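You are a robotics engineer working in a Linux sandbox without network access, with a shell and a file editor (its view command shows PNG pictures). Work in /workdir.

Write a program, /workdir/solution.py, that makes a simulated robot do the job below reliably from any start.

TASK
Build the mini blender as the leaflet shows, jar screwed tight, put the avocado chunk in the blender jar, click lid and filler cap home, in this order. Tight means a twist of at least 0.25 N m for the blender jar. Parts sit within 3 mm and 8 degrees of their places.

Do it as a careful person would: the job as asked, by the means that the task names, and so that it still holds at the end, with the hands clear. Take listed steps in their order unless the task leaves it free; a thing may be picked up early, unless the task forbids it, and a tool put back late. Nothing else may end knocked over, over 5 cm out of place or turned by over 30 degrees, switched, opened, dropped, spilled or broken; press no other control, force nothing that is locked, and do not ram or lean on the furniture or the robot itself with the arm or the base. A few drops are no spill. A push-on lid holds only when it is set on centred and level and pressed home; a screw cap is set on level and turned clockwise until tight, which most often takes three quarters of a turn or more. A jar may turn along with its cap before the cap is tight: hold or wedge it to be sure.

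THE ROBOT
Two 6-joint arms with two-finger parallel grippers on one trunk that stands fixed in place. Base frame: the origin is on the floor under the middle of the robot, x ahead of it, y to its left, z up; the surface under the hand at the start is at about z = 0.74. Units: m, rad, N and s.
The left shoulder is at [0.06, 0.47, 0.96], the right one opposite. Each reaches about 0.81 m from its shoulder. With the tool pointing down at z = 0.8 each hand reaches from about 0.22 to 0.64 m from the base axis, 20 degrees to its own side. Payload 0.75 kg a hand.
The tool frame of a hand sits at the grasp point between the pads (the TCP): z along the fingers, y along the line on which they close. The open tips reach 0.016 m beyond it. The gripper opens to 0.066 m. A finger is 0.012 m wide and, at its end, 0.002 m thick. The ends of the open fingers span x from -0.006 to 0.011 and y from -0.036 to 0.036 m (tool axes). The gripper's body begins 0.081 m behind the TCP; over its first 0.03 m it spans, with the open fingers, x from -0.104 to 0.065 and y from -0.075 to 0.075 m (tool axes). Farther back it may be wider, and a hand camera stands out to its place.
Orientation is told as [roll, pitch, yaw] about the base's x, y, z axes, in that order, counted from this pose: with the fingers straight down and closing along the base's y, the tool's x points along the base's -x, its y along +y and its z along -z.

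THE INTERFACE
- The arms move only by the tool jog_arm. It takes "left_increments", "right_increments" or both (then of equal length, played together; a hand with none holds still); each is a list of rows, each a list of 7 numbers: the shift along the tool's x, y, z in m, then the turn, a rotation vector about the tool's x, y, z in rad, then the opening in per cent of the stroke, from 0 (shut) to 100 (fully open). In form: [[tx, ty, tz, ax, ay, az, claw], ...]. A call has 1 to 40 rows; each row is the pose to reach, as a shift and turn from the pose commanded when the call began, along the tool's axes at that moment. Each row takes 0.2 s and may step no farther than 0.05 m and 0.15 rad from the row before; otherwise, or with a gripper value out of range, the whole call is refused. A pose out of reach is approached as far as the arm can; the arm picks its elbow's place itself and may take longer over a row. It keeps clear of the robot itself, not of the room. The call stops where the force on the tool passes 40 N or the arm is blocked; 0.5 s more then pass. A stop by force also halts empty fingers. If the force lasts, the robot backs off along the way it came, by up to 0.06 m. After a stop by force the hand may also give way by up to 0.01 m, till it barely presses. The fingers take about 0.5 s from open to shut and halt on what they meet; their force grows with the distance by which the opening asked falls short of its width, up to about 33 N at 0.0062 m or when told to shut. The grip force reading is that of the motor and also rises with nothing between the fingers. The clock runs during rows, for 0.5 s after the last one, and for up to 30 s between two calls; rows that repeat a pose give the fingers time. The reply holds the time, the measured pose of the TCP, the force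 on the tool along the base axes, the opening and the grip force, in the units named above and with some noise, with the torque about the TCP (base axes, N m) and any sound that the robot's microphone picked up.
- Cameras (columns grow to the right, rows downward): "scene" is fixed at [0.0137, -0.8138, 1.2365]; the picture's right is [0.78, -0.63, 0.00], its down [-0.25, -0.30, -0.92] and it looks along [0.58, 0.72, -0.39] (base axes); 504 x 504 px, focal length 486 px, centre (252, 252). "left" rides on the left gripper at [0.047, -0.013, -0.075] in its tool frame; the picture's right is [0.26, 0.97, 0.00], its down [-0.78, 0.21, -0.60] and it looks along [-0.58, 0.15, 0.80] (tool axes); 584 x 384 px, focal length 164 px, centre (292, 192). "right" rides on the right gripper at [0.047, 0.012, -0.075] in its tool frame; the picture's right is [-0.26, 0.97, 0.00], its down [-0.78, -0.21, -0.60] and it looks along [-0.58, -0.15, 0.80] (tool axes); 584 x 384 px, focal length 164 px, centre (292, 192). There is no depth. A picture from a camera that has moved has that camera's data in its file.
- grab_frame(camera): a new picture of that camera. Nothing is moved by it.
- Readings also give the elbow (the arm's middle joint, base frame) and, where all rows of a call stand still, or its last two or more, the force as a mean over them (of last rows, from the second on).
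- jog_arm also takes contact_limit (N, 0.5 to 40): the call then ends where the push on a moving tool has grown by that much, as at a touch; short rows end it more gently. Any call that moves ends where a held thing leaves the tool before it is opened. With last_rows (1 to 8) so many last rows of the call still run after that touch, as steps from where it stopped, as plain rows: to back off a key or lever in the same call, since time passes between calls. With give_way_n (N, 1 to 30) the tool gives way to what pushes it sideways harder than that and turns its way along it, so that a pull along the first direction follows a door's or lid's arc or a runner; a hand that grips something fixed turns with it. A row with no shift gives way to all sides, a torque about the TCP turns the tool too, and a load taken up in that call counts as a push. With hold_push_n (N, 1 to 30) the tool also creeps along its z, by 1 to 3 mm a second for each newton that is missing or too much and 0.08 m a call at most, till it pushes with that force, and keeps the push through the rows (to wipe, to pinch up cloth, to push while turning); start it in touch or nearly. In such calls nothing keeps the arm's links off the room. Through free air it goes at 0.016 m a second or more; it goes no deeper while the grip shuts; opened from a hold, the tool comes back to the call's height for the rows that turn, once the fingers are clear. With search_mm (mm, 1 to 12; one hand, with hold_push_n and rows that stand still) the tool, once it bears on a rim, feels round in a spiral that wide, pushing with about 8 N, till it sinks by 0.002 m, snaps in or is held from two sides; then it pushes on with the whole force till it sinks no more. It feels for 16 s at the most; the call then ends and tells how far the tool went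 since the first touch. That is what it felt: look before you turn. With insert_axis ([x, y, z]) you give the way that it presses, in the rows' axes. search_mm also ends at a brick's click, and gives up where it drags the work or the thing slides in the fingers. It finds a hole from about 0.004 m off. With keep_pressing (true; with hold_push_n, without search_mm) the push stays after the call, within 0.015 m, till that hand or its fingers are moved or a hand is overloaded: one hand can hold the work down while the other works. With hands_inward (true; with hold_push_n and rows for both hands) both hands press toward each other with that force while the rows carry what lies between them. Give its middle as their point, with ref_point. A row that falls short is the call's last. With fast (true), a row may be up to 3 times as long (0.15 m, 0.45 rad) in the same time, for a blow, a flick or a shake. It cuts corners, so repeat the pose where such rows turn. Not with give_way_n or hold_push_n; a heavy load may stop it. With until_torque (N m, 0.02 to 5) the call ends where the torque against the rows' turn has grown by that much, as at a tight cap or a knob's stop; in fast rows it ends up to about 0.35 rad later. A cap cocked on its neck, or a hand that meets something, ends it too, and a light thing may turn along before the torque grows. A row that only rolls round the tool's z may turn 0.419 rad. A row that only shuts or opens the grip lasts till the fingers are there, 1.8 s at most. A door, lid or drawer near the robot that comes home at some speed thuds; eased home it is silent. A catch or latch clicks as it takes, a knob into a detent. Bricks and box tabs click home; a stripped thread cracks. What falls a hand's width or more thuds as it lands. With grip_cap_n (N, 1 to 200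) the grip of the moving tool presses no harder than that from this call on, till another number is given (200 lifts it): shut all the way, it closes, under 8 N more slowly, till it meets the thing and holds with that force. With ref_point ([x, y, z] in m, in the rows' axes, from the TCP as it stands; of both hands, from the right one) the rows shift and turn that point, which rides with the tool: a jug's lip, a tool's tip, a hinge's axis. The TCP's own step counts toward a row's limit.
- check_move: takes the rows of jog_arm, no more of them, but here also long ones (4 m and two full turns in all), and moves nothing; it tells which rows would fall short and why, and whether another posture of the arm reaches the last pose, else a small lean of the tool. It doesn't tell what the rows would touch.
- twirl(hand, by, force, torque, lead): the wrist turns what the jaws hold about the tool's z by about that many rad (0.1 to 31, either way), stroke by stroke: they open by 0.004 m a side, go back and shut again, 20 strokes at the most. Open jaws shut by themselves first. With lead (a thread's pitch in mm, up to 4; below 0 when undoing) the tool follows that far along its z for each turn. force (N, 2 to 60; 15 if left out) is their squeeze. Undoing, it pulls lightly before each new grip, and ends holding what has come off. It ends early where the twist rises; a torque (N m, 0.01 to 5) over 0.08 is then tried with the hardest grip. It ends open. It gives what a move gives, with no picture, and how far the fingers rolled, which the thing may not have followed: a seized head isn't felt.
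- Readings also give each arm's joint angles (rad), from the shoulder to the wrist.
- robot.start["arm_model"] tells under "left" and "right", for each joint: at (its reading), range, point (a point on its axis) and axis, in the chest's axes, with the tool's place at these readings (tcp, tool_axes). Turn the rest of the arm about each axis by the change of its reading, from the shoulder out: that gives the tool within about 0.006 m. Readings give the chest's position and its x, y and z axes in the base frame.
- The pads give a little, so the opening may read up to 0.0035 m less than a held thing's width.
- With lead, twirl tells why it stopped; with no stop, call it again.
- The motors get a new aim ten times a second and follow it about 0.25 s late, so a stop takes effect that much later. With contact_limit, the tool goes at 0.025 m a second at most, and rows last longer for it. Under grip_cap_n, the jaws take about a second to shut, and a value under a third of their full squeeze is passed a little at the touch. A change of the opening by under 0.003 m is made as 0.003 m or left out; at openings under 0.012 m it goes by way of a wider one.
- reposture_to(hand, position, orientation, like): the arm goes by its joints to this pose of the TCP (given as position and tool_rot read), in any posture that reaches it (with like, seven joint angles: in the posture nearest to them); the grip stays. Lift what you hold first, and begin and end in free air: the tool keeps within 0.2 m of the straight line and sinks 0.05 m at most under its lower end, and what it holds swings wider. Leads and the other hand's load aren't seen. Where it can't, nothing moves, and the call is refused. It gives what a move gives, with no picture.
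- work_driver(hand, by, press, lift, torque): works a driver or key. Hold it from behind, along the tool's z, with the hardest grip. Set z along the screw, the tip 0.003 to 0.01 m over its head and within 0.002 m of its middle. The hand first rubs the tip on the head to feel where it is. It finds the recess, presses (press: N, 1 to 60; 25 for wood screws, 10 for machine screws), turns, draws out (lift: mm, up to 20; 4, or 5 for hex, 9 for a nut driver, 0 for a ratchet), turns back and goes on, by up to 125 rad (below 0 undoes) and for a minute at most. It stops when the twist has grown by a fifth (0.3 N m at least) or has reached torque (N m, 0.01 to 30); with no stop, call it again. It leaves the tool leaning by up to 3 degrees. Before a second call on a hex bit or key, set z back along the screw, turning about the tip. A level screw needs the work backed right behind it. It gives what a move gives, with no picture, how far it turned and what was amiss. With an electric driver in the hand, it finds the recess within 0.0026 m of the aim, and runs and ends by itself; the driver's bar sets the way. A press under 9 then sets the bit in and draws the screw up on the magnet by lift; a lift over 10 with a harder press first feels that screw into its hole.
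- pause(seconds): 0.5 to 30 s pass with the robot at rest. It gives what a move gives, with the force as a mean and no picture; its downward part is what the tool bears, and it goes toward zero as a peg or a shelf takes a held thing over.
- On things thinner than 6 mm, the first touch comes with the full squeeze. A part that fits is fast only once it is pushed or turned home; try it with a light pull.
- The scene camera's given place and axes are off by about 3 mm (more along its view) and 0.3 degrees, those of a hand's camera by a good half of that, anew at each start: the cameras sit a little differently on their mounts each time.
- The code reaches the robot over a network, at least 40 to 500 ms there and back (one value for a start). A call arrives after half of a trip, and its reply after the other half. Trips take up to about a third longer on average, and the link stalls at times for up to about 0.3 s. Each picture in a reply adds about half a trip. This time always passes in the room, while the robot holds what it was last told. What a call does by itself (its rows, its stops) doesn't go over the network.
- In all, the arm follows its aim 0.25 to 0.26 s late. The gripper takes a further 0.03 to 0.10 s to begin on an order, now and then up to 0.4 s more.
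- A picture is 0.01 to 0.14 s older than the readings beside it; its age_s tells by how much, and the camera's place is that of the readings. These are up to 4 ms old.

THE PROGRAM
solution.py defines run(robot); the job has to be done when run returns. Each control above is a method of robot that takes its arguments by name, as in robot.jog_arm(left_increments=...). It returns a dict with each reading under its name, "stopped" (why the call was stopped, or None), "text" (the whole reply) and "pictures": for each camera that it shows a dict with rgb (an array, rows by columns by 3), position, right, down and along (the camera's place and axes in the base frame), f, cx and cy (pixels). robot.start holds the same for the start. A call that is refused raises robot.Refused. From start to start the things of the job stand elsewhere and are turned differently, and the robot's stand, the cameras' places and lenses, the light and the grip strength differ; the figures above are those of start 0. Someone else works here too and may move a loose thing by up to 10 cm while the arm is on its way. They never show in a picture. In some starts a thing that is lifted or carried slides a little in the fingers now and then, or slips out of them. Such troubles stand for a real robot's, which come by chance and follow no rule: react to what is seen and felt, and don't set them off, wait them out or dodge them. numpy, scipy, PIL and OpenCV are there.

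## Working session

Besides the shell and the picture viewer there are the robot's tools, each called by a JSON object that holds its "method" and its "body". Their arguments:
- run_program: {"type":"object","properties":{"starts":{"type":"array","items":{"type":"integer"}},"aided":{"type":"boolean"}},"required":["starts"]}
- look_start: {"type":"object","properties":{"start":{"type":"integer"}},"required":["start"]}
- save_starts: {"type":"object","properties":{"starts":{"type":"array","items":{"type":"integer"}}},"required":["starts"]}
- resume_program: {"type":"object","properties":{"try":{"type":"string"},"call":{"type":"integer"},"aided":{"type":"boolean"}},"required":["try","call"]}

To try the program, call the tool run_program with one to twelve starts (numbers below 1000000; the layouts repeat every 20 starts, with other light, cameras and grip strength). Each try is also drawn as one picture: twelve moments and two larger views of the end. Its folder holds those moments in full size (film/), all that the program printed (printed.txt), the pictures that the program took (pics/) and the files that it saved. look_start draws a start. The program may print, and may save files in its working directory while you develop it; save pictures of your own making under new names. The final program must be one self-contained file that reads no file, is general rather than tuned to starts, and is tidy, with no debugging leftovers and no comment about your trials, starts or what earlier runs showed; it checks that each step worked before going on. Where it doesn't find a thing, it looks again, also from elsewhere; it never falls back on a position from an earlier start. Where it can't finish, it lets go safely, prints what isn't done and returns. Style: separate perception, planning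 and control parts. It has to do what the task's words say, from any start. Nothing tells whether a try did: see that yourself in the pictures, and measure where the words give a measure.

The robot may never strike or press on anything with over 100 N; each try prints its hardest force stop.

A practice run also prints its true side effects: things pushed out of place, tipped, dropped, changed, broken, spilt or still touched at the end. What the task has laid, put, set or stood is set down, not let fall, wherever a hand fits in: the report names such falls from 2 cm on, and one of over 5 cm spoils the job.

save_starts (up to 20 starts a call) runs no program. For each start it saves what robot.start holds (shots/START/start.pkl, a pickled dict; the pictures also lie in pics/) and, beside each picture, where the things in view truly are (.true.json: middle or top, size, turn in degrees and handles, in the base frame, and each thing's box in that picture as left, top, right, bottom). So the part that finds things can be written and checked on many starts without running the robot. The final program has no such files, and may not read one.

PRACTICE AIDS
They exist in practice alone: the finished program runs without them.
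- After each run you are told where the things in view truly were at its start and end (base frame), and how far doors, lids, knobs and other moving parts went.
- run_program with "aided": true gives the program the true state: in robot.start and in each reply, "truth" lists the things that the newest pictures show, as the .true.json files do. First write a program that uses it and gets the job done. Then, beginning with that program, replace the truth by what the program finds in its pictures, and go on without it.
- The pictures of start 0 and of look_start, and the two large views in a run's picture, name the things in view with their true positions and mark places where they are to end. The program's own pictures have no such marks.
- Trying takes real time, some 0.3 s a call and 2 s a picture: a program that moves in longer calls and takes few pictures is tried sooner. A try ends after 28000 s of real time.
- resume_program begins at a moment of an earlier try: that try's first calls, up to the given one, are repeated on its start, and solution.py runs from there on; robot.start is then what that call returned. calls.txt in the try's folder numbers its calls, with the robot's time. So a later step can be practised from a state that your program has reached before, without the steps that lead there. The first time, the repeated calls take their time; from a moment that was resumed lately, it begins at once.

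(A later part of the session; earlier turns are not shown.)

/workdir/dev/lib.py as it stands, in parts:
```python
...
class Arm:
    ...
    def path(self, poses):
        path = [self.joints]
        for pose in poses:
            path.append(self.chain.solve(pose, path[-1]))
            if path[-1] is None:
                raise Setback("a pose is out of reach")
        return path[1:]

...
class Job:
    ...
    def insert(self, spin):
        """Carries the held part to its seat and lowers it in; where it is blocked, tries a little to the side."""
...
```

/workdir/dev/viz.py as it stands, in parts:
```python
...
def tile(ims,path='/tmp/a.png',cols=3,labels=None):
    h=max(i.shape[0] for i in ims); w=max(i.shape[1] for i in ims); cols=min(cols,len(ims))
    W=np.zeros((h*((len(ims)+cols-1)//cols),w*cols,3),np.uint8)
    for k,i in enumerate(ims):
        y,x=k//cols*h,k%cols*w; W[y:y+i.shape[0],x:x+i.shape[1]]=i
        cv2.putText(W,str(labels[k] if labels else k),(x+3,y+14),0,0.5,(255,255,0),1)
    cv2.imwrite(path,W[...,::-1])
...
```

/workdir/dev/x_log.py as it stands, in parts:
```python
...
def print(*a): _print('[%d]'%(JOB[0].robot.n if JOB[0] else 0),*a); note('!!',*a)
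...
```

{"method": "run_program", "body": {"starts": [110,111,112,113,114,115,116,117,118,119]}}

```text
start 110: the program ran to its end; ended at 1182 s after 665 calls; force stops 0; side effects: none; picture: runs/055_start110/film.png
truly, at the start (base frame, m): jar collar middle [0.4, 0.297, 0.762], turned -30.0 degrees; spindle plate middle [0.495, 0.402, 0.758], turned -70.0 degrees; sealing ring middle [0.487, 0.295, 0.748], turned -90.0 degrees; drive coupling middle [0.32, 0.287, 0.751], turned -90.0 degrees; speed knob middle [0.404, 0.482, 0.748], turned -102.0 degrees; blunt beater middle [0.352, 0.391, 0.752], turned -139.0 degrees; blender jar middle [0.471, -0.11, 0.799], turned -77.0 degrees; avocado chunk middle [0.321, -0.056, 0.757], turned 128.0 degrees; blender jar top [0.474, -0.125, 0.759], turned 103.0 degrees; jar lid middle [0.383, -0.151, 0.755], turned -77.0 degrees; filler cap middle [0.307, -0.179, 0.754], turned -77.0 degrees; mini blender base middle [0.445, 0.122, 0.782], turned -90.0 degrees; blue drying tray middle [0.405, 0.347, 0.747], turned -90.0 degrees; pink drying tray middle [0.391, -0.098, 0.746], turned -77.0 degrees; yellow t-shirt middle [0.621, 0.383, 0.771], its own corners (two of the hem, then the upper outer ends) [[0.701, 0.387, 0.741], [0.629, 0.379, 0.741], [0.573, 0.481, 0.741], [0.677, 0.306, 0.741]], the middle of its top edge [0.538, 0.406, 0.746], 21% lying open
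truly, at the end (base frame, m): jar collar middle [0.363, 0.091, 0.829], turned -90.0 degrees; spindle plate middle [0.362, 0.091, 0.84], turned -117.0 degrees; sealing ring middle [0.362, 0.091, 0.835], turned -123.0 degrees; speed knob middle [0.284, 0.091, 0.774], turned -89.0 degrees; blunt beater middle [0.362, 0.091, 0.853], turned 179.0 degrees; blender jar middle [0.378, 0.093, 0.893], turned -172.0 degrees; avocado chunk middle [0.356, 0.081, 0.873], turned 159.0 degrees; blender jar top [0.363, 0.091, 0.853], turned 8.0 degrees; jar lid middle [0.363, 0.091, 0.953], turned -92.0 degrees; filler cap middle [0.363, 0.091, 0.968], turned -89.0 degrees; blue drying tray middle [0.404, 0.347, 0.747], turned -90.0 degrees; brush cushion middle [0.484, -0.597, 0.746], turned -5.0 degrees; yellow t-shirt middle [0.621, 0.383, 0.772], its own corners (two of the hem, then the upper outer ends) [[0.701, 0.387, 0.741], [0.629, 0.379, 0.741], [0.573, 0.481, 0.741], [0.677, 0.306, 0.741]], the middle of its top edge [0.538, 0.406, 0.746], 21% lying open; hair towel middle [0.602, -0.361, 0.761], its own corners [[0.678, -0.285, 0.743], [0.61, -0.342, 0.743], [0.463, -0.307, 0.778], [0.566, -0.484, 0.746]], 28% lying open
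The job is done.

start 111: the program ran to its end; ended at 949 s after 635 calls; force stops 0; side effects: none; picture: runs/055_start111/film.png
truly, at the start (base frame, m): jar collar middle [0.45, 0.147, 0.762], turned -30.0 degrees; spindle plate middle [0.545, 0.252, 0.758], turned -70.0 degrees; sealing ring middle [0.537, 0.145, 0.748], turned -90.0 degrees; drive coupling middle [0.37, 0.137, 0.751], turned -90.0 degrees; speed knob middle [0.522, 0.347, 0.748], turned 164.0 degrees; blunt beater middle [0.384, 0.244, 0.752], turned -79.0 degrees; blender jar middle [0.485, -0.288, 0.799], turned -91.0 degrees; avocado chunk middle [0.351, -0.2, 0.757], turned 114.0 degrees; blender jar top [0.485, -0.303, 0.759], turned 89.0 degrees; jar lid middle [0.39, -0.307, 0.755], turned -91.0 degrees; filler cap middle [0.309, -0.316, 0.754], turned -91.0 degrees; pink drying tray middle [0.41, -0.257, 0.746], turned -91.0 degrees; mini blender base middle [0.495, -0.028, 0.782], turned -90.0 degrees; blue drying tray middle [0.455, 0.197, 0.747], turned -90.0 degrees
truly, at the end (base frame, m): jar collar middle [0.368, -0.014, 0.829], turned -90.0 degrees; spindle plate middle [0.368, -0.014, 0.84], turned -103.0 degrees; sealing ring middle [0.368, -0.014, 0.835], turned -122.0 degrees; speed knob middle [0.289, -0.013, 0.774], turned -91.0 degrees; blunt beater middle [0.368, -0.014, 0.853], turned -107.0 degrees; blender jar middle [0.383, -0.012, 0.893], turned -173.0 degrees; avocado chunk middle [0.368, -0.013, 0.874], turned 79.0 degrees; blender jar top [0.368, -0.014, 0.853], turned 7.0 degrees; jar lid middle [0.368, -0.014, 0.953], turned -60.0 degrees; filler cap middle [0.368, -0.014, 0.968], turned -29.0 degrees; pink drying tray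 middle [0.41, -0.257, 0.746], turned -91.0 degrees
The job is done.

start 112: the program ran to its end; ended at 1028 s after 678 calls; force stops 0; side effects: none; picture: runs/055_start112/film.png
truly, at the start (base frame, m): jar collar middle [0.4, 0.097, 0.762], turned -30.0 degrees; spindle plate middle [0.495, 0.202, 0.758], turned -70.0 degrees; sealing ring middle [0.487, 0.095, 0.748], turned -90.0 degrees; drive coupling middle [0.32, 0.087, 0.751], turned -90.0 degrees; speed knob middle [0.291, 0.164, 0.752], turned 153.0 degrees; blunt beater middle [0.387, 0.298, 0.748], turned 79.0 degrees; blender jar middle [0.468, -0.306, 0.799], turned -83.0 degrees; avocado chunk middle [0.324, -0.238, 0.757], turned 122.0 degrees; blender jar top [0.47, -0.321, 0.759], turned 97.0 degrees; jar lid middle [0.376, -0.338, 0.755], turned -83.0 degrees; filler cap middle [0.298, -0.358, 0.754], turned -83.0 degrees; blue drying tray middle [0.405, 0.147, 0.747], turned -90.0 degrees; mini blender base middle [0.445, -0.078, 0.782], turned -90.0 degrees; pink drying tray middle [0.39, -0.286, 0.746], turned -83.0 degrees
truly, at the end (base frame, m): jar collar middle [0.361, -0.041, 0.829], turned -92.0 degrees; spindle plate middle [0.361, -0.04, 0.84], turned -93.0 degrees; sealing ring middle [0.361, -0.04, 0.835], turned -100.0 degrees; speed knob middle [0.283, -0.038, 0.774], turned -91.0 degrees; blunt beater middle [0.361, -0.04, 0.853], turned 55.0 degrees; blender jar middle [0.376, -0.039, 0.893], turned -174.0 degrees; avocado chunk middle [0.362, -0.039, 0.874], turned 88.0 degrees; blender jar top [0.361, -0.041, 0.853], turned 6.0 degrees; jar lid middle [0.361, -0.041, 0.953], turned -54.0 degrees; filler cap middle [0.361, -0.041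, 0.968], turned -54.0 degrees; pink drying tray middle [0.39, -0.286, 0.746], turned -83.0 degrees; hair towel middle [0.602, -0.561, 0.761], its own corners [[0.678, -0.485, 0.743], [0.61, -0.542, 0.743], [0.464, -0.507, 0.778], [0.566, -0.684, 0.746]], 28% lying open
Put the avocado chunk in: it slipped out of the fingers.
The job is done.

start 113: the program ran to its end; ended at 927 s after 631 calls; force stops 0; side effects: none; picture: runs/055_start113/film.png
truly, at the start (base frame, m): jar collar middle [0.45, 0.247, 0.762], turned -30.0 degrees; spindle plate middle [0.545, 0.352, 0.758], turned -70.0 degrees; sealing ring middle [0.537, 0.245, 0.748], turned -90.0 degrees; drive coupling middle [0.37, 0.237, 0.751], turned -90.0 degrees; speed knob middle [0.293, 0.324, 0.748], turned -156.0 degrees; blunt beater middle [0.39, 0.448, 0.748], turned -53.0 degrees; blender jar middle [0.521, -0.18, 0.799], turned -86.0 degrees; avocado chunk middle [0.381, -0.102, 0.757], turned 119.0 degrees; blender jar top [0.522, -0.194, 0.759], turned 94.0 degrees; jar lid middle [0.427, -0.206, 0.755], turned -86.0 degrees; filler cap middle [0.348, -0.221, 0.754], turned -86.0 degrees; pink drying tray middle [0.444, -0.154, 0.746], turned -86.0 degrees; mini blender base middle [0.495, 0.072, 0.782], turned -90.0 degrees; blue drying tray middle [0.455, 0.297, 0.747], turned -90.0 degrees; yellow t-shirt middle [0.671, 0.333, 0.772], its own corners (two of the hem, then the upper outer ends) [[0.751, 0.337, 0.741], [0.679, 0.329, 0.741], [0.623, 0.431, 0.741], [0.727, 0.256, 0.741]], the middle of its top edge [0.588, 0.356, 0.746], 21% lying open
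truly, at the end (base frame, m): jar collar middle [0.367, 0.03, 0.829], turned -87.0 degrees; spindle plate middle [0.367, 0.03, 0.84], turned -115.0 degrees; sealing ring middle [0.367, 0.03, 0.835], turned -113.0 degrees; speed knob middle [0.288, 0.027, 0.774], turned -87.0 degrees; blunt beater middle [0.367, 0.03, 0.853], turned -103.0 degrees; blender jar middle [0.379, 0.022, 0.893], turned 145.0 degrees; avocado chunk middle [0.354, 0.034, 0.871], turned -112.0 degrees; blender jar top [0.367, 0.03, 0.853], turned -35.0 degrees; jar lid middle [0.367, 0.03, 0.953], turned -68.0 degrees; filler cap middle [0.367, 0.03, 0.968], turned -24.0 degrees; blue drying tray middle [0.455, 0.297, 0.747], turned -90.0 degrees; brush cushion middle [0.533, -0.647, 0.746], turned -5.0 degrees
The job is done.

start 114: the program ran to its end; ended at 985 s after 620 calls; force stops 0; side effects: none; picture: runs/055_start114/film.png
truly, at the start (base frame, m): jar collar middle [0.45, 0.247, 0.762], turned -30.0 degrees; spindle plate middle [0.545, 0.352, 0.758], turned -70.0 degrees; sealing ring middle [0.537, 0.245, 0.748], turned -90.0 degrees; drive coupling middle [0.37, 0.237, 0.751], turned -90.0 degrees; speed knob middle [0.47, 0.342, 0.753], turned -171.0 degrees; blunt beater middle [0.351, 0.444, 0.748], turned -51.0 degrees; blender jar middle [0.529, -0.16, 0.799], turned -89.0 degrees; avocado chunk middle [0.393, -0.075, 0.757], turned 116.0 degrees; blender jar top [0.529, -0.175, 0.759], turned 91.0 degrees; jar lid middle [0.434, -0.181, 0.755], turned -89.0 degrees; filler cap middle [0.354, -0.192, 0.754], turned -89.0 degrees; pink drying tray middle [0.453, -0.131, 0.746], turned -89.0 degrees; blue drying tray middle [0.455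, 0.297, 0.747], turned -90.0 degrees; mini blender base middle [0.495, 0.072, 0.782], turned -90.0 degrees; yellow t-shirt middle [0.671, 0.333, 0.771], its own corners (two of the hem, then the upper outer ends) [[0.751, 0.337, 0.741], [0.679, 0.329, 0.741], [0.623, 0.431, 0.741], [0.727, 0.256, 0.741]], the middle of its top edge [0.588, 0.356, 0.746], 21% lying open
truly, at the end (base frame, m): jar collar middle [0.366, 0.054, 0.829], turned -91.0 degrees; spindle plate middle [0.367, 0.054, 0.84], turned -119.0 degrees; sealing ring middle [0.365, 0.054, 0.835], turned -122.0 degrees; speed knob middle [0.287, 0.054, 0.774], turned -91.0 degrees; blunt beater middle [0.367, 0.054, 0.853], turned -109.0 degrees; blender jar middle [0.38, 0.048, 0.893], turned 157.0 degrees; avocado chunk middle [0.372, 0.062, 0.874], turned -129.0 degrees; blender jar top [0.366, 0.054, 0.853], turned -23.0 degrees; jar lid middle [0.366, 0.054, 0.953], turned -44.0 degrees; filler cap middle [0.366, 0.054, 0.968], turned -35.0 degrees; blue drying tray middle [0.455, 0.298, 0.747], turned -90.0 degrees; brush cushion middle [0.533, -0.647, 0.746], turned -5.0 degrees
The job is done.

start 115: the program ran to its end; ended at 938 s after 623 calls; force stops 0; side effects: none; picture: runs/055_start115/film.png
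truly, at the start (base frame, m): jar collar middle [0.45, 0.147, 0.762], turned -30.0 degrees; spindle plate middle [0.545, 0.252, 0.758], turned -70.0 degrees; sealing ring middle [0.537, 0.145, 0.748], turned -90.0 degrees; drive coupling middle [0.37, 0.137, 0.751], turned -90.0 degrees; speed knob middle [0.342, 0.35, 0.748], turned -87.0 degrees; blunt beater middle [0.297, 0.265, 0.748], turned 175.0 degrees; blender jar middle [0.514, -0.261, 0.799], turned -90.0 degrees; avocado chunk middle [0.38, -0.175, 0.757], turned 115.0 degrees; blender jar top [0.514, -0.276, 0.759], turned 90.0 degrees; jar lid middle [0.419, -0.281, 0.755], turned -90.0 degrees; filler cap middle [0.339, -0.291, 0.754], turned -90.0 degrees; pink drying tray middle [0.44, -0.231, 0.746], turned -90.0 degrees; mini blender base middle [0.495, -0.028, 0.782], turned -90.0 degrees; blue drying tray middle [0.455, 0.197, 0.747], turned -90.0 degrees
truly, at the end (base frame, m): jar collar middle [0.369, -0.019, 0.829], turned -92.0 degrees; spindle plate middle [0.368, -0.019, 0.84], turned -97.0 degrees; sealing ring middle [0.37, -0.019, 0.835], turned -121.0 degrees; speed knob middle [0.289, -0.018, 0.774], turned -88.0 degrees; blunt beater middle [0.368, -0.019, 0.853], turned 142.0 degrees; blender jar middle [0.384, -0.017, 0.893], turned -174.0 degrees; avocado chunk middle [0.379, -0.019, 0.874], turned -110.0 degrees; blender jar top [0.369, -0.019, 0.853], turned 6.0 degrees; jar lid middle [0.369, -0.019, 0.953], turned -62.0 degrees; filler cap middle [0.369, -0.019, 0.968], turned -62.0 degrees; pink drying tray middle [0.44, -0.231, 0.746], turned -90.0 degrees; hair towel middle [0.652, -0.511, 0.761], its own corners [[0.728, -0.435, 0.743], [0.66, -0.492, 0.743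], [0.513, -0.457, 0.778], [0.616, -0.634, 0.746]], 28% lying open
The job is done.

start 116: the program ran to its end; ended at 954 s after 629 calls; force stops 0; side effects: none; picture: runs/055_start116/film.png
truly, at the start (base frame, m): jar collar middle [0.45, 0.247, 0.762], turned -30.0 degrees; spindle plate middle [0.545, 0.352, 0.758], turned -70.0 degrees; sealing ring middle [0.537, 0.245, 0.748], turned -90.0 degrees; drive coupling middle [0.37, 0.237, 0.751], turned -90.0 degrees; speed knob middle [0.374, 0.329, 0.752], turned -29.0 degrees; blunt beater middle [0.318, 0.426, 0.748], turned 175.0 degrees; blender jar middle [0.506, -0.171, 0.799], turned -92.0 degrees; avocado chunk middle [0.374, -0.08, 0.757], turned 113.0 degrees; blender jar top [0.505, -0.186, 0.759], turned 88.0 degrees; jar lid middle [0.41, -0.188, 0.755], turned -92.0 degrees; filler cap middle [0.33, -0.195, 0.754], turned -92.0 degrees; pink drying tray middle [0.432, -0.138, 0.746], turned -92.0 degrees; mini blender base middle [0.495, 0.072, 0.782], turned -90.0 degrees; blue drying tray middle [0.455, 0.297, 0.747], turned -90.0 degrees; yellow t-shirt middle [0.671, 0.333, 0.772], its own corners (two of the hem, then the upper outer ends) [[0.751, 0.337, 0.741], [0.679, 0.329, 0.741], [0.623, 0.431, 0.741], [0.727, 0.256, 0.741]], the middle of its top edge [0.588, 0.356, 0.746], 21% lying open
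truly, at the end (base frame, m): jar collar middle [0.364, 0.047, 0.829], turned -91.0 degrees; spindle plate middle [0.364, 0.046, 0.84], turned -111.0 degrees; sealing ring middle [0.364, 0.046, 0.835], turned -116.0 degrees; speed knob middle [0.286, 0.048, 0.774], turned -92.0 degrees; blunt beater middle [0.364, 0.046, 0.853], turned 160.0 degrees; blender jar middle [0.37, 0.033, 0.893], turned 111.0 degrees; avocado chunk middle [0.366, 0.055, 0.874], turned 79.0 degrees; blender jar top [0.364, 0.047, 0.853], turned -69.0 degrees; jar lid middle [0.364, 0.047, 0.953], turned -78.0 degrees; filler cap middle [0.364, 0.047, 0.968], turned -35.0 degrees; blue drying tray middle [0.455, 0.297, 0.747], turned -90.0 degrees; brush cushion middle [0.533, -0.647, 0.746], turned -5.0 degrees
The job is done.

start 117: the program ran to its end; ended at 1100 s after 628 calls; force stops 0; side effects: none; picture: runs/055_start117/film.png
truly, at the start (base frame, m): jar collar middle [0.45, 0.097, 0.762], turned -30.0 degrees; spindle plate middle [0.545, 0.202, 0.758], turned -70.0 degrees; sealing ring middle [0.537, 0.095, 0.748], turned -90.0 degrees; drive coupling middle [0.37, 0.087, 0.751], turned -90.0 degrees; speed knob middle [0.417, 0.298, 0.748], turned 174.0 degrees; blunt beater middle [0.373, 0.199, 0.752], turned -145.0 degrees; blender jar middle [0.507, -0.321, 0.799], turned -85.0 degrees; avocado chunk middle [0.366, -0.246, 0.757], turned 120.0 degrees; blender jar top [0.508, -0.336, 0.759], turned 95.0 degrees; jar lid middle [0.414, -0.349, 0.755], turned -85.0 degrees; filler cap middle [0.335, -0.365, 0.754], turned -85.0 degrees; blue drying tray middle [0.455, 0.147, 0.747], turned -90.0 degrees; mini blender base middle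 [0.495, -0.078, 0.782], turned -90.0 degrees; pink drying tray middle [0.43, -0.297, 0.746], turned -85.0 degrees; yellow t-shirt middle [0.671, 0.183, 0.771], its own corners (two of the hem, then the upper outer ends) [[0.751, 0.187, 0.741], [0.679, 0.179, 0.741], [0.623, 0.281, 0.741], [0.727, 0.106, 0.741]], the middle of its top edge [0.588, 0.206, 0.746], 21% lying open
truly, at the end (base frame, m): jar collar middle [0.367, -0.042, 0.829], turned -91.0 degrees; spindle plate middle [0.367, -0.042, 0.84], turned -101.0 degrees; sealing ring middle [0.368, -0.042, 0.835], turned -109.0 degrees; speed knob middle [0.288, -0.041, 0.774], turned -93.0 degrees; blunt beater middle [0.367, -0.042, 0.853], turned -168.0 degrees; blender jar middle [0.379, -0.033, 0.893], turned -144.0 degrees; avocado chunk middle [0.357, -0.035, 0.873], turned 71.0 degrees; blender jar top [0.367, -0.042, 0.853], turned 36.0 degrees; jar lid middle [0.367, -0.042, 0.953], turned -56.0 degrees; filler cap middle [0.367, -0.042, 0.968], turned -55.0 degrees; pink drying tray middle [0.43, -0.297, 0.746], turned -85.0 degrees
The job is done.

start 118: the program ran to its end; ended at 1050 s after 635 calls; force stops 0; side effects: none; picture: runs/055_start118/film.png
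truly, at the start (base frame, m): jar collar middle [0.5, 0.247, 0.762], turned -30.0 degrees; spindle plate middle [0.595, 0.352, 0.758], turned -70.0 degrees; sealing ring middle [0.587, 0.245, 0.748], turned -90.0 degrees; drive coupling middle [0.42, 0.237, 0.751], turned -90.0 degrees; speed knob middle [0.54, 0.45, 0.748], turned 80.0 degrees; blunt beater middle [0.473, 0.378, 0.753], turned 2.0 degrees; blender jar middle [0.542, -0.16, 0.799], turned -92.0 degrees; avocado chunk middle [0.41, -0.069, 0.757], turned 113.0 degrees; blender jar top [0.541, -0.175, 0.759], turned 88.0 degrees; jar lid middle [0.446, -0.176, 0.755], turned -92.0 degrees; filler cap middle [0.366, -0.183, 0.754], turned -92.0 degrees; pink drying tray middle [0.468, -0.127, 0.746], turned -92.0 degrees; blue drying tray middle [0.505, 0.297, 0.747], turned -90.0 degrees; mini blender base middle [0.545, 0.072, 0.782], turned -90.0 degrees; yellow t-shirt middle [0.721, 0.333, 0.771], its own corners (two of the hem, then the upper outer ends) [[0.801, 0.338, 0.741], [0.729, 0.329, 0.741], [0.673, 0.431, 0.741], [0.777, 0.256, 0.741]], the middle of its top edge [0.638, 0.356, 0.746], 21% lying open
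truly, at the end (base frame, m): jar collar middle [0.415, 0.061, 0.829], turned -90.0 degrees; spindle plate middle [0.415, 0.061, 0.84], turned -102.0 degrees; sealing ring middle [0.416, 0.06, 0.835], turned -112.0 degrees; speed knob middle [0.337, 0.061, 0.774], turned -89.0 degrees; blunt beater middle [0.415, 0.061, 0.853], turned -29.0 degrees; blender jar middle [0.43, 0.063, 0.893], turned -173.0 degrees; avocado chunk middle [0.404, 0.063, 0.873], turned -64.0 degrees; blender jar top [0.415, 0.061, 0.853], turned 7.0 degrees; jar lid middle [0.415, 0.061, 0.953], turned -106.0 degrees; filler cap middle [0.415, 0.061, 0.968], turned -30.0 degrees; blue drying tray middle [0.505, 0.298, 0.747], turned -90.0 degrees
The job is done.

start 119: the program ran to its end; ended at 1077 s after 640 calls; force stops 0; side effects: none; picture: runs/055_start119/film.png
truly, at the start (base frame, m): jar collar middle [0.45, 0.197, 0.762], turned -30.0 degrees; spindle plate middle [0.545, 0.302, 0.758], turned -70.0 degrees; sealing ring middle [0.537, 0.195, 0.748], turned -90.0 degrees; drive coupling middle [0.37, 0.187, 0.751], turned -90.0 degrees; speed knob middle [0.294, 0.335, 0.748], turned 90.0 degrees; blunt beater middle [0.411, 0.402, 0.748], turned -39.0 degrees; blender jar middle [0.524, -0.241, 0.799], turned -94.0 degrees; avocado chunk middle [0.396, -0.145, 0.757], turned 111.0 degrees; blender jar top [0.523, -0.256, 0.759], turned 86.0 degrees; jar lid middle [0.428, -0.254, 0.755], turned -94.0 degrees; filler cap middle [0.347, -0.258, 0.754], turned -94.0 degrees; pink drying tray middle [0.451, -0.205, 0.746], turned -94.0 degrees; mini blender base middle [0.495, 0.022, 0.782], turned -90.0 degrees; blue drying tray middle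 [0.455, 0.247, 0.747], turned -90.0 degrees
truly, at the end (base frame, m): jar collar middle [0.365, -0.018, 0.829], turned -91.0 degrees; spindle plate middle [0.365, -0.018, 0.84], turned -113.0 degrees; sealing ring middle [0.366, -0.019, 0.835], turned -117.0 degrees; speed knob middle [0.286, -0.017, 0.774], turned -91.0 degrees; blunt beater middle [0.365, -0.018, 0.853], turned -92.0 degrees; blender jar middle [0.38, -0.016, 0.893], turned -173.0 degrees; avocado chunk middle [0.364, -0.018, 0.874], turned -126.0 degrees; blender jar top [0.365, -0.018, 0.853], turned 7.0 degrees; jar lid middle [0.365, -0.018, 0.953], turned -68.0 degrees; filler cap middle [0.365, -0.018, 0.968], turned -80.0 degrees; blue drying tray middle [0.456, 0.247, 0.747], turned -90.0 degrees; pink drying tray middle [0.451, -0.205, 0.746], turned -94.0 degrees
The job is done.
```

```bash
cd /workdir && cmp solution.py backup/final_b.py && echo same && ls runs/055_start112 && cat runs/055_start112/printed.txt && head -3 runs/055_start112/calls.txt | cut -c1-300 && wc -l runs/055_start112/calls.txt && cat dev/pv.py
```

```text
same
calls.txt
film
film.png
pics
printed.txt
solution.py
Put the avocado chunk in: it slipped out of the fingers.
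The job is done.
1 1.2 s reposture_to
2 1.2 s grab_frame
3 2.1 s reposture_to
678 runs/055_start112/calls.txt
# pv.py RUN name,name... [box]: tile the program's own pictures
import sys; sys.path.insert(0,'/workdir/dev')
from viz import *
import cv2,glob,numpy as np
box=eval(sys.argv[3]) if len(sys.argv)>3 else (152,82,432,332)
ims=[];labs=[]
for n in sys.argv[2].split(','):
    r=sys.argv[1]
    if ':' in n: r,n=n.split(':')
    fs=sorted([f for f in glob.glob('/workdir/runs/%s/pics/*.png'%r) if not f.split('/')[-1].startswith('000')],key=lambda f:int(f.split('/')[-1].split('_')[0])); f=fs[int(n)]
    im=cv2.imread(f)[:,:,::-1]; im=(255*(im/255.)**0.6).astype(np.uint8)[box[1]:box[3],box[0]:box[2]]; k=(500 if len(sys.argv[2].split(','))>4 else 700)/im.shape[1]
    ims.append(cv2.resize(im,None,fx=k,fy=k,interpolation=cv2.INTER_CUBIC)); labs.append(r[-3:]+' '+f.split('/')[-1])
tile(ims,cols=3 if len(ims)>4 else 2,labels=labs)
```

View /workdir/runs/055_start112/film.png

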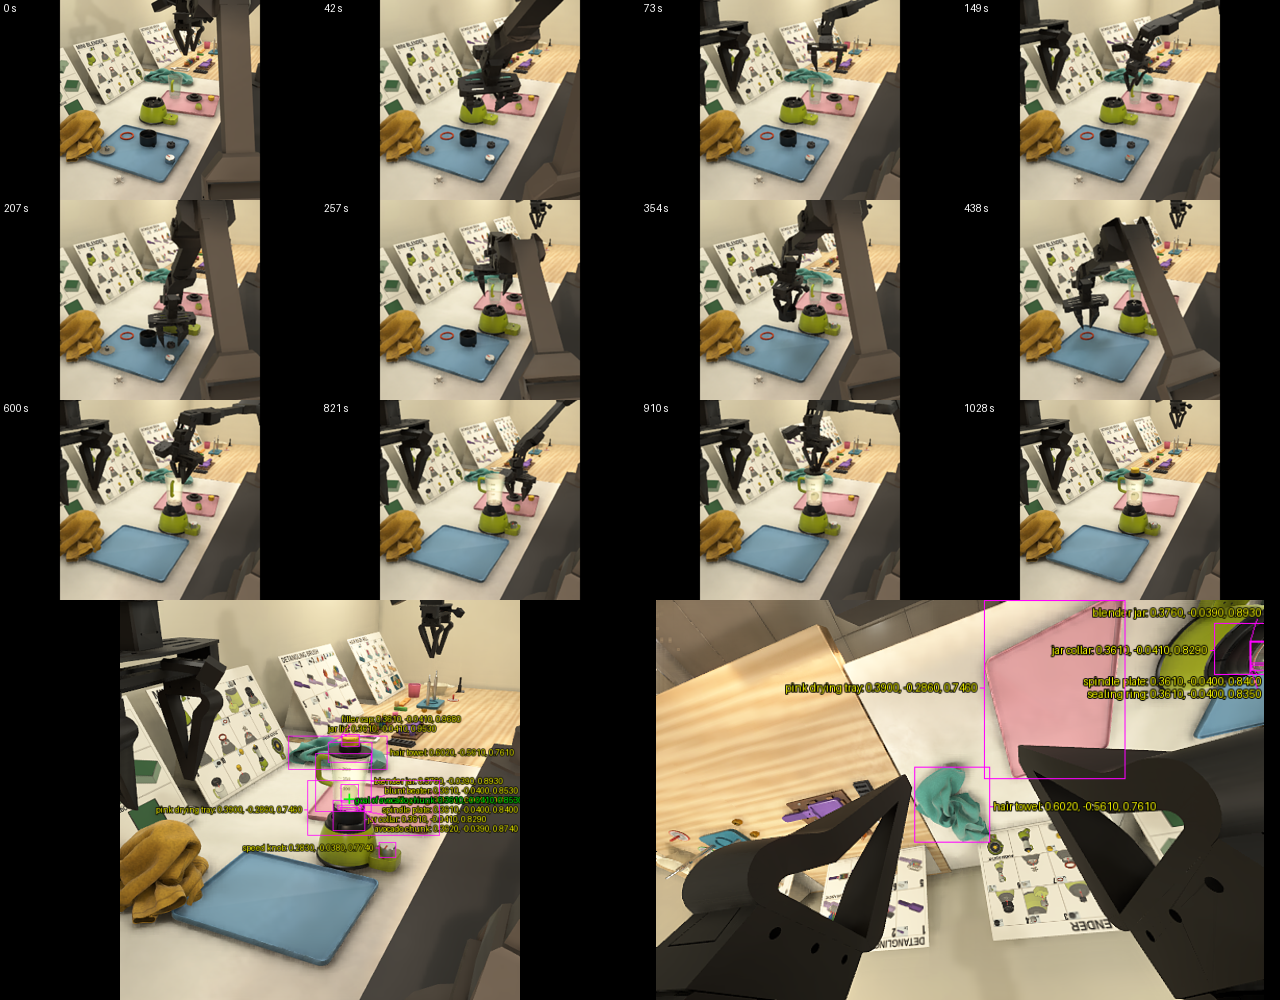

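```bash
cd /workdir && ls runs/055_start112/film; awk '$2>770 && $2<870' runs/055_start112/calls.txt | cut -c1-90 | paste - - - | column -t | cut -c1-170; ls runs/055_start112/pics/*.png | sed 's/.*\///' | tail -22 | paste -s
python3 - <<'E'
import sys,glob; sys.path.insert(0,'/workdir/dev')
import cv2,numpy as np
from viz import *
ims=[];labs=[]
for s in range(110,120):
    fs=sorted(glob.glob(f'/workdir/runs/055_start{s}/film/*'))
    im=cv2.imread(f'/workdir/runs/055_start{s}/film.png')[:,:,::-1][400:600,1020:1220]
    f=[f for f in fs if f.endswith('.png') or f.endswith('.jpg')]
    if s==110: print(f)
E
```

```text
00_0s.png
01_42s.png
02_73s.png
03_149s.png
04_207s.png
05_257s.png
06_354s.png
07_438s.png
08_600s.png
09_821s.png
10_910s.png
11_1028s.png
546_right.png	547_right.png	551_right.png	554_right.png	557_right.png	561_right.png	564_right.png	567_right.png	570_right.png	584_right.png	589_right.png	612_right.png	616_right.png	627_right.png	633_right.png	645_right.png	668_right.png	672_right.png	684_right.png	690_right.png	699_right.png	729_right.png
['/workdir/runs/055_start110/film/00_0s.png', '/workdir/runs/055_start110/film/01_49s.png', '/workdir/runs/055_start110/film/02_83s.png', '/workdir/runs/055_start110/film/03_162s.png', '/workdir/runs/055_start110/film/04_224s.png', '/workdir/runs/055_start110/film/05_277s.png', '/workdir/runs/055_start110/film/06_384s.png', '/workdir/runs/055_start110/film/07_483s.png', '/workdir/runs/055_start110/film/08_668s.png', '/workdir/runs/055_start110/film/09_921s.png', '/workdir/runs/055_start110/film/10_1025s.png', '/workdir/runs/055_start110/film/11_1182s.png']bash: column: command not found
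```

```bash
cd /workdir && awk '$1>505 && $1<560' runs/055_start112/calls.txt | cut -c1-60 | paste - - - - | cut -c1-170
python3 - <<'E'
import sys,glob; sys.path.insert(0,'/workdir/dev')
import cv2,numpy as np
from viz import *
ims=[];labs=[]
for s in range(110,120):
    f=sorted(glob.glob(f'/workdir/runs/055_start{s}/film/*'))[-1]
    im=cv2.imread(f)[:,:,::-1]; ims.append(cv2.resize(im,(380,380),interpolation=cv2.INTER_AREA)); labs.append(str(s))
tile(ims,cols=4,labels=labs)
E
cp /tmp/a.png /tmp/ends.png; python3 dev/pv.py 055_start112 -23,-22,-21,-20,-19,-13 "(100,40,484,384)"
```

```text
506 779.3 s jog_arm	507 779.4 s grab_frame	508 788.1 s jog_arm	509 789.1 s jog_arm
510 789.2 s grab_frame	511 792.6 s jog_arm	512 795.8 s jog_arm	513 797.0 s jog_arm
514 797.1 s grab_frame	515 802.2 s jog_arm	516 803.6 s jog_arm	517 803.7 s grab_frame
518 805.4 s jog_arm	519 810.4 s jog_arm	520 810.5 s grab_frame	521 817.5 s jog_arm
522 819.7 s jog_arm	523 819.8 s grab_frame	524 821.3 s jog_arm	525 822.5 s jog_arm
526 823.9 s jog_arm	527 825.1 s jog_arm	528 826.1 s jog_arm	529 827.2 s jog_arm
530 828.2 s jog_arm	531 829.2 s jog_arm	532 830.1 s jog_arm	533 831.1 s jog_arm
534 832.1 s jog_arm	535 835.5 s jog_arm	536 835.5 s grab_frame	537 837.4 s jog_arm
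538 840.5 s jog_arm	539 843.7 s jog_arm	540 844.9 s jog_arm	541 845.0 s grab_frame
542 847.0 s jog_arm	543 848.4 s jog_arm	544 849.4 s jog_arm	545 850.4 s jog_arm
546 851.4 s jog_arm	547 852.4 s jog_arm	548 853.3 s jog_arm	549 854.3 s jog_arm
550 855.3 s jog_arm	551 856.2 s jog_arm	552 857.2 s jog_arm	553 858.2 s jog_arm
554 859.2 s jog_arm	555 860.2 s jog_arm	556 861.2 s jog_arm	557 862.2 s jog_arm
558 864.6 s jog_arm	559 867.2 s jog_arm		
```

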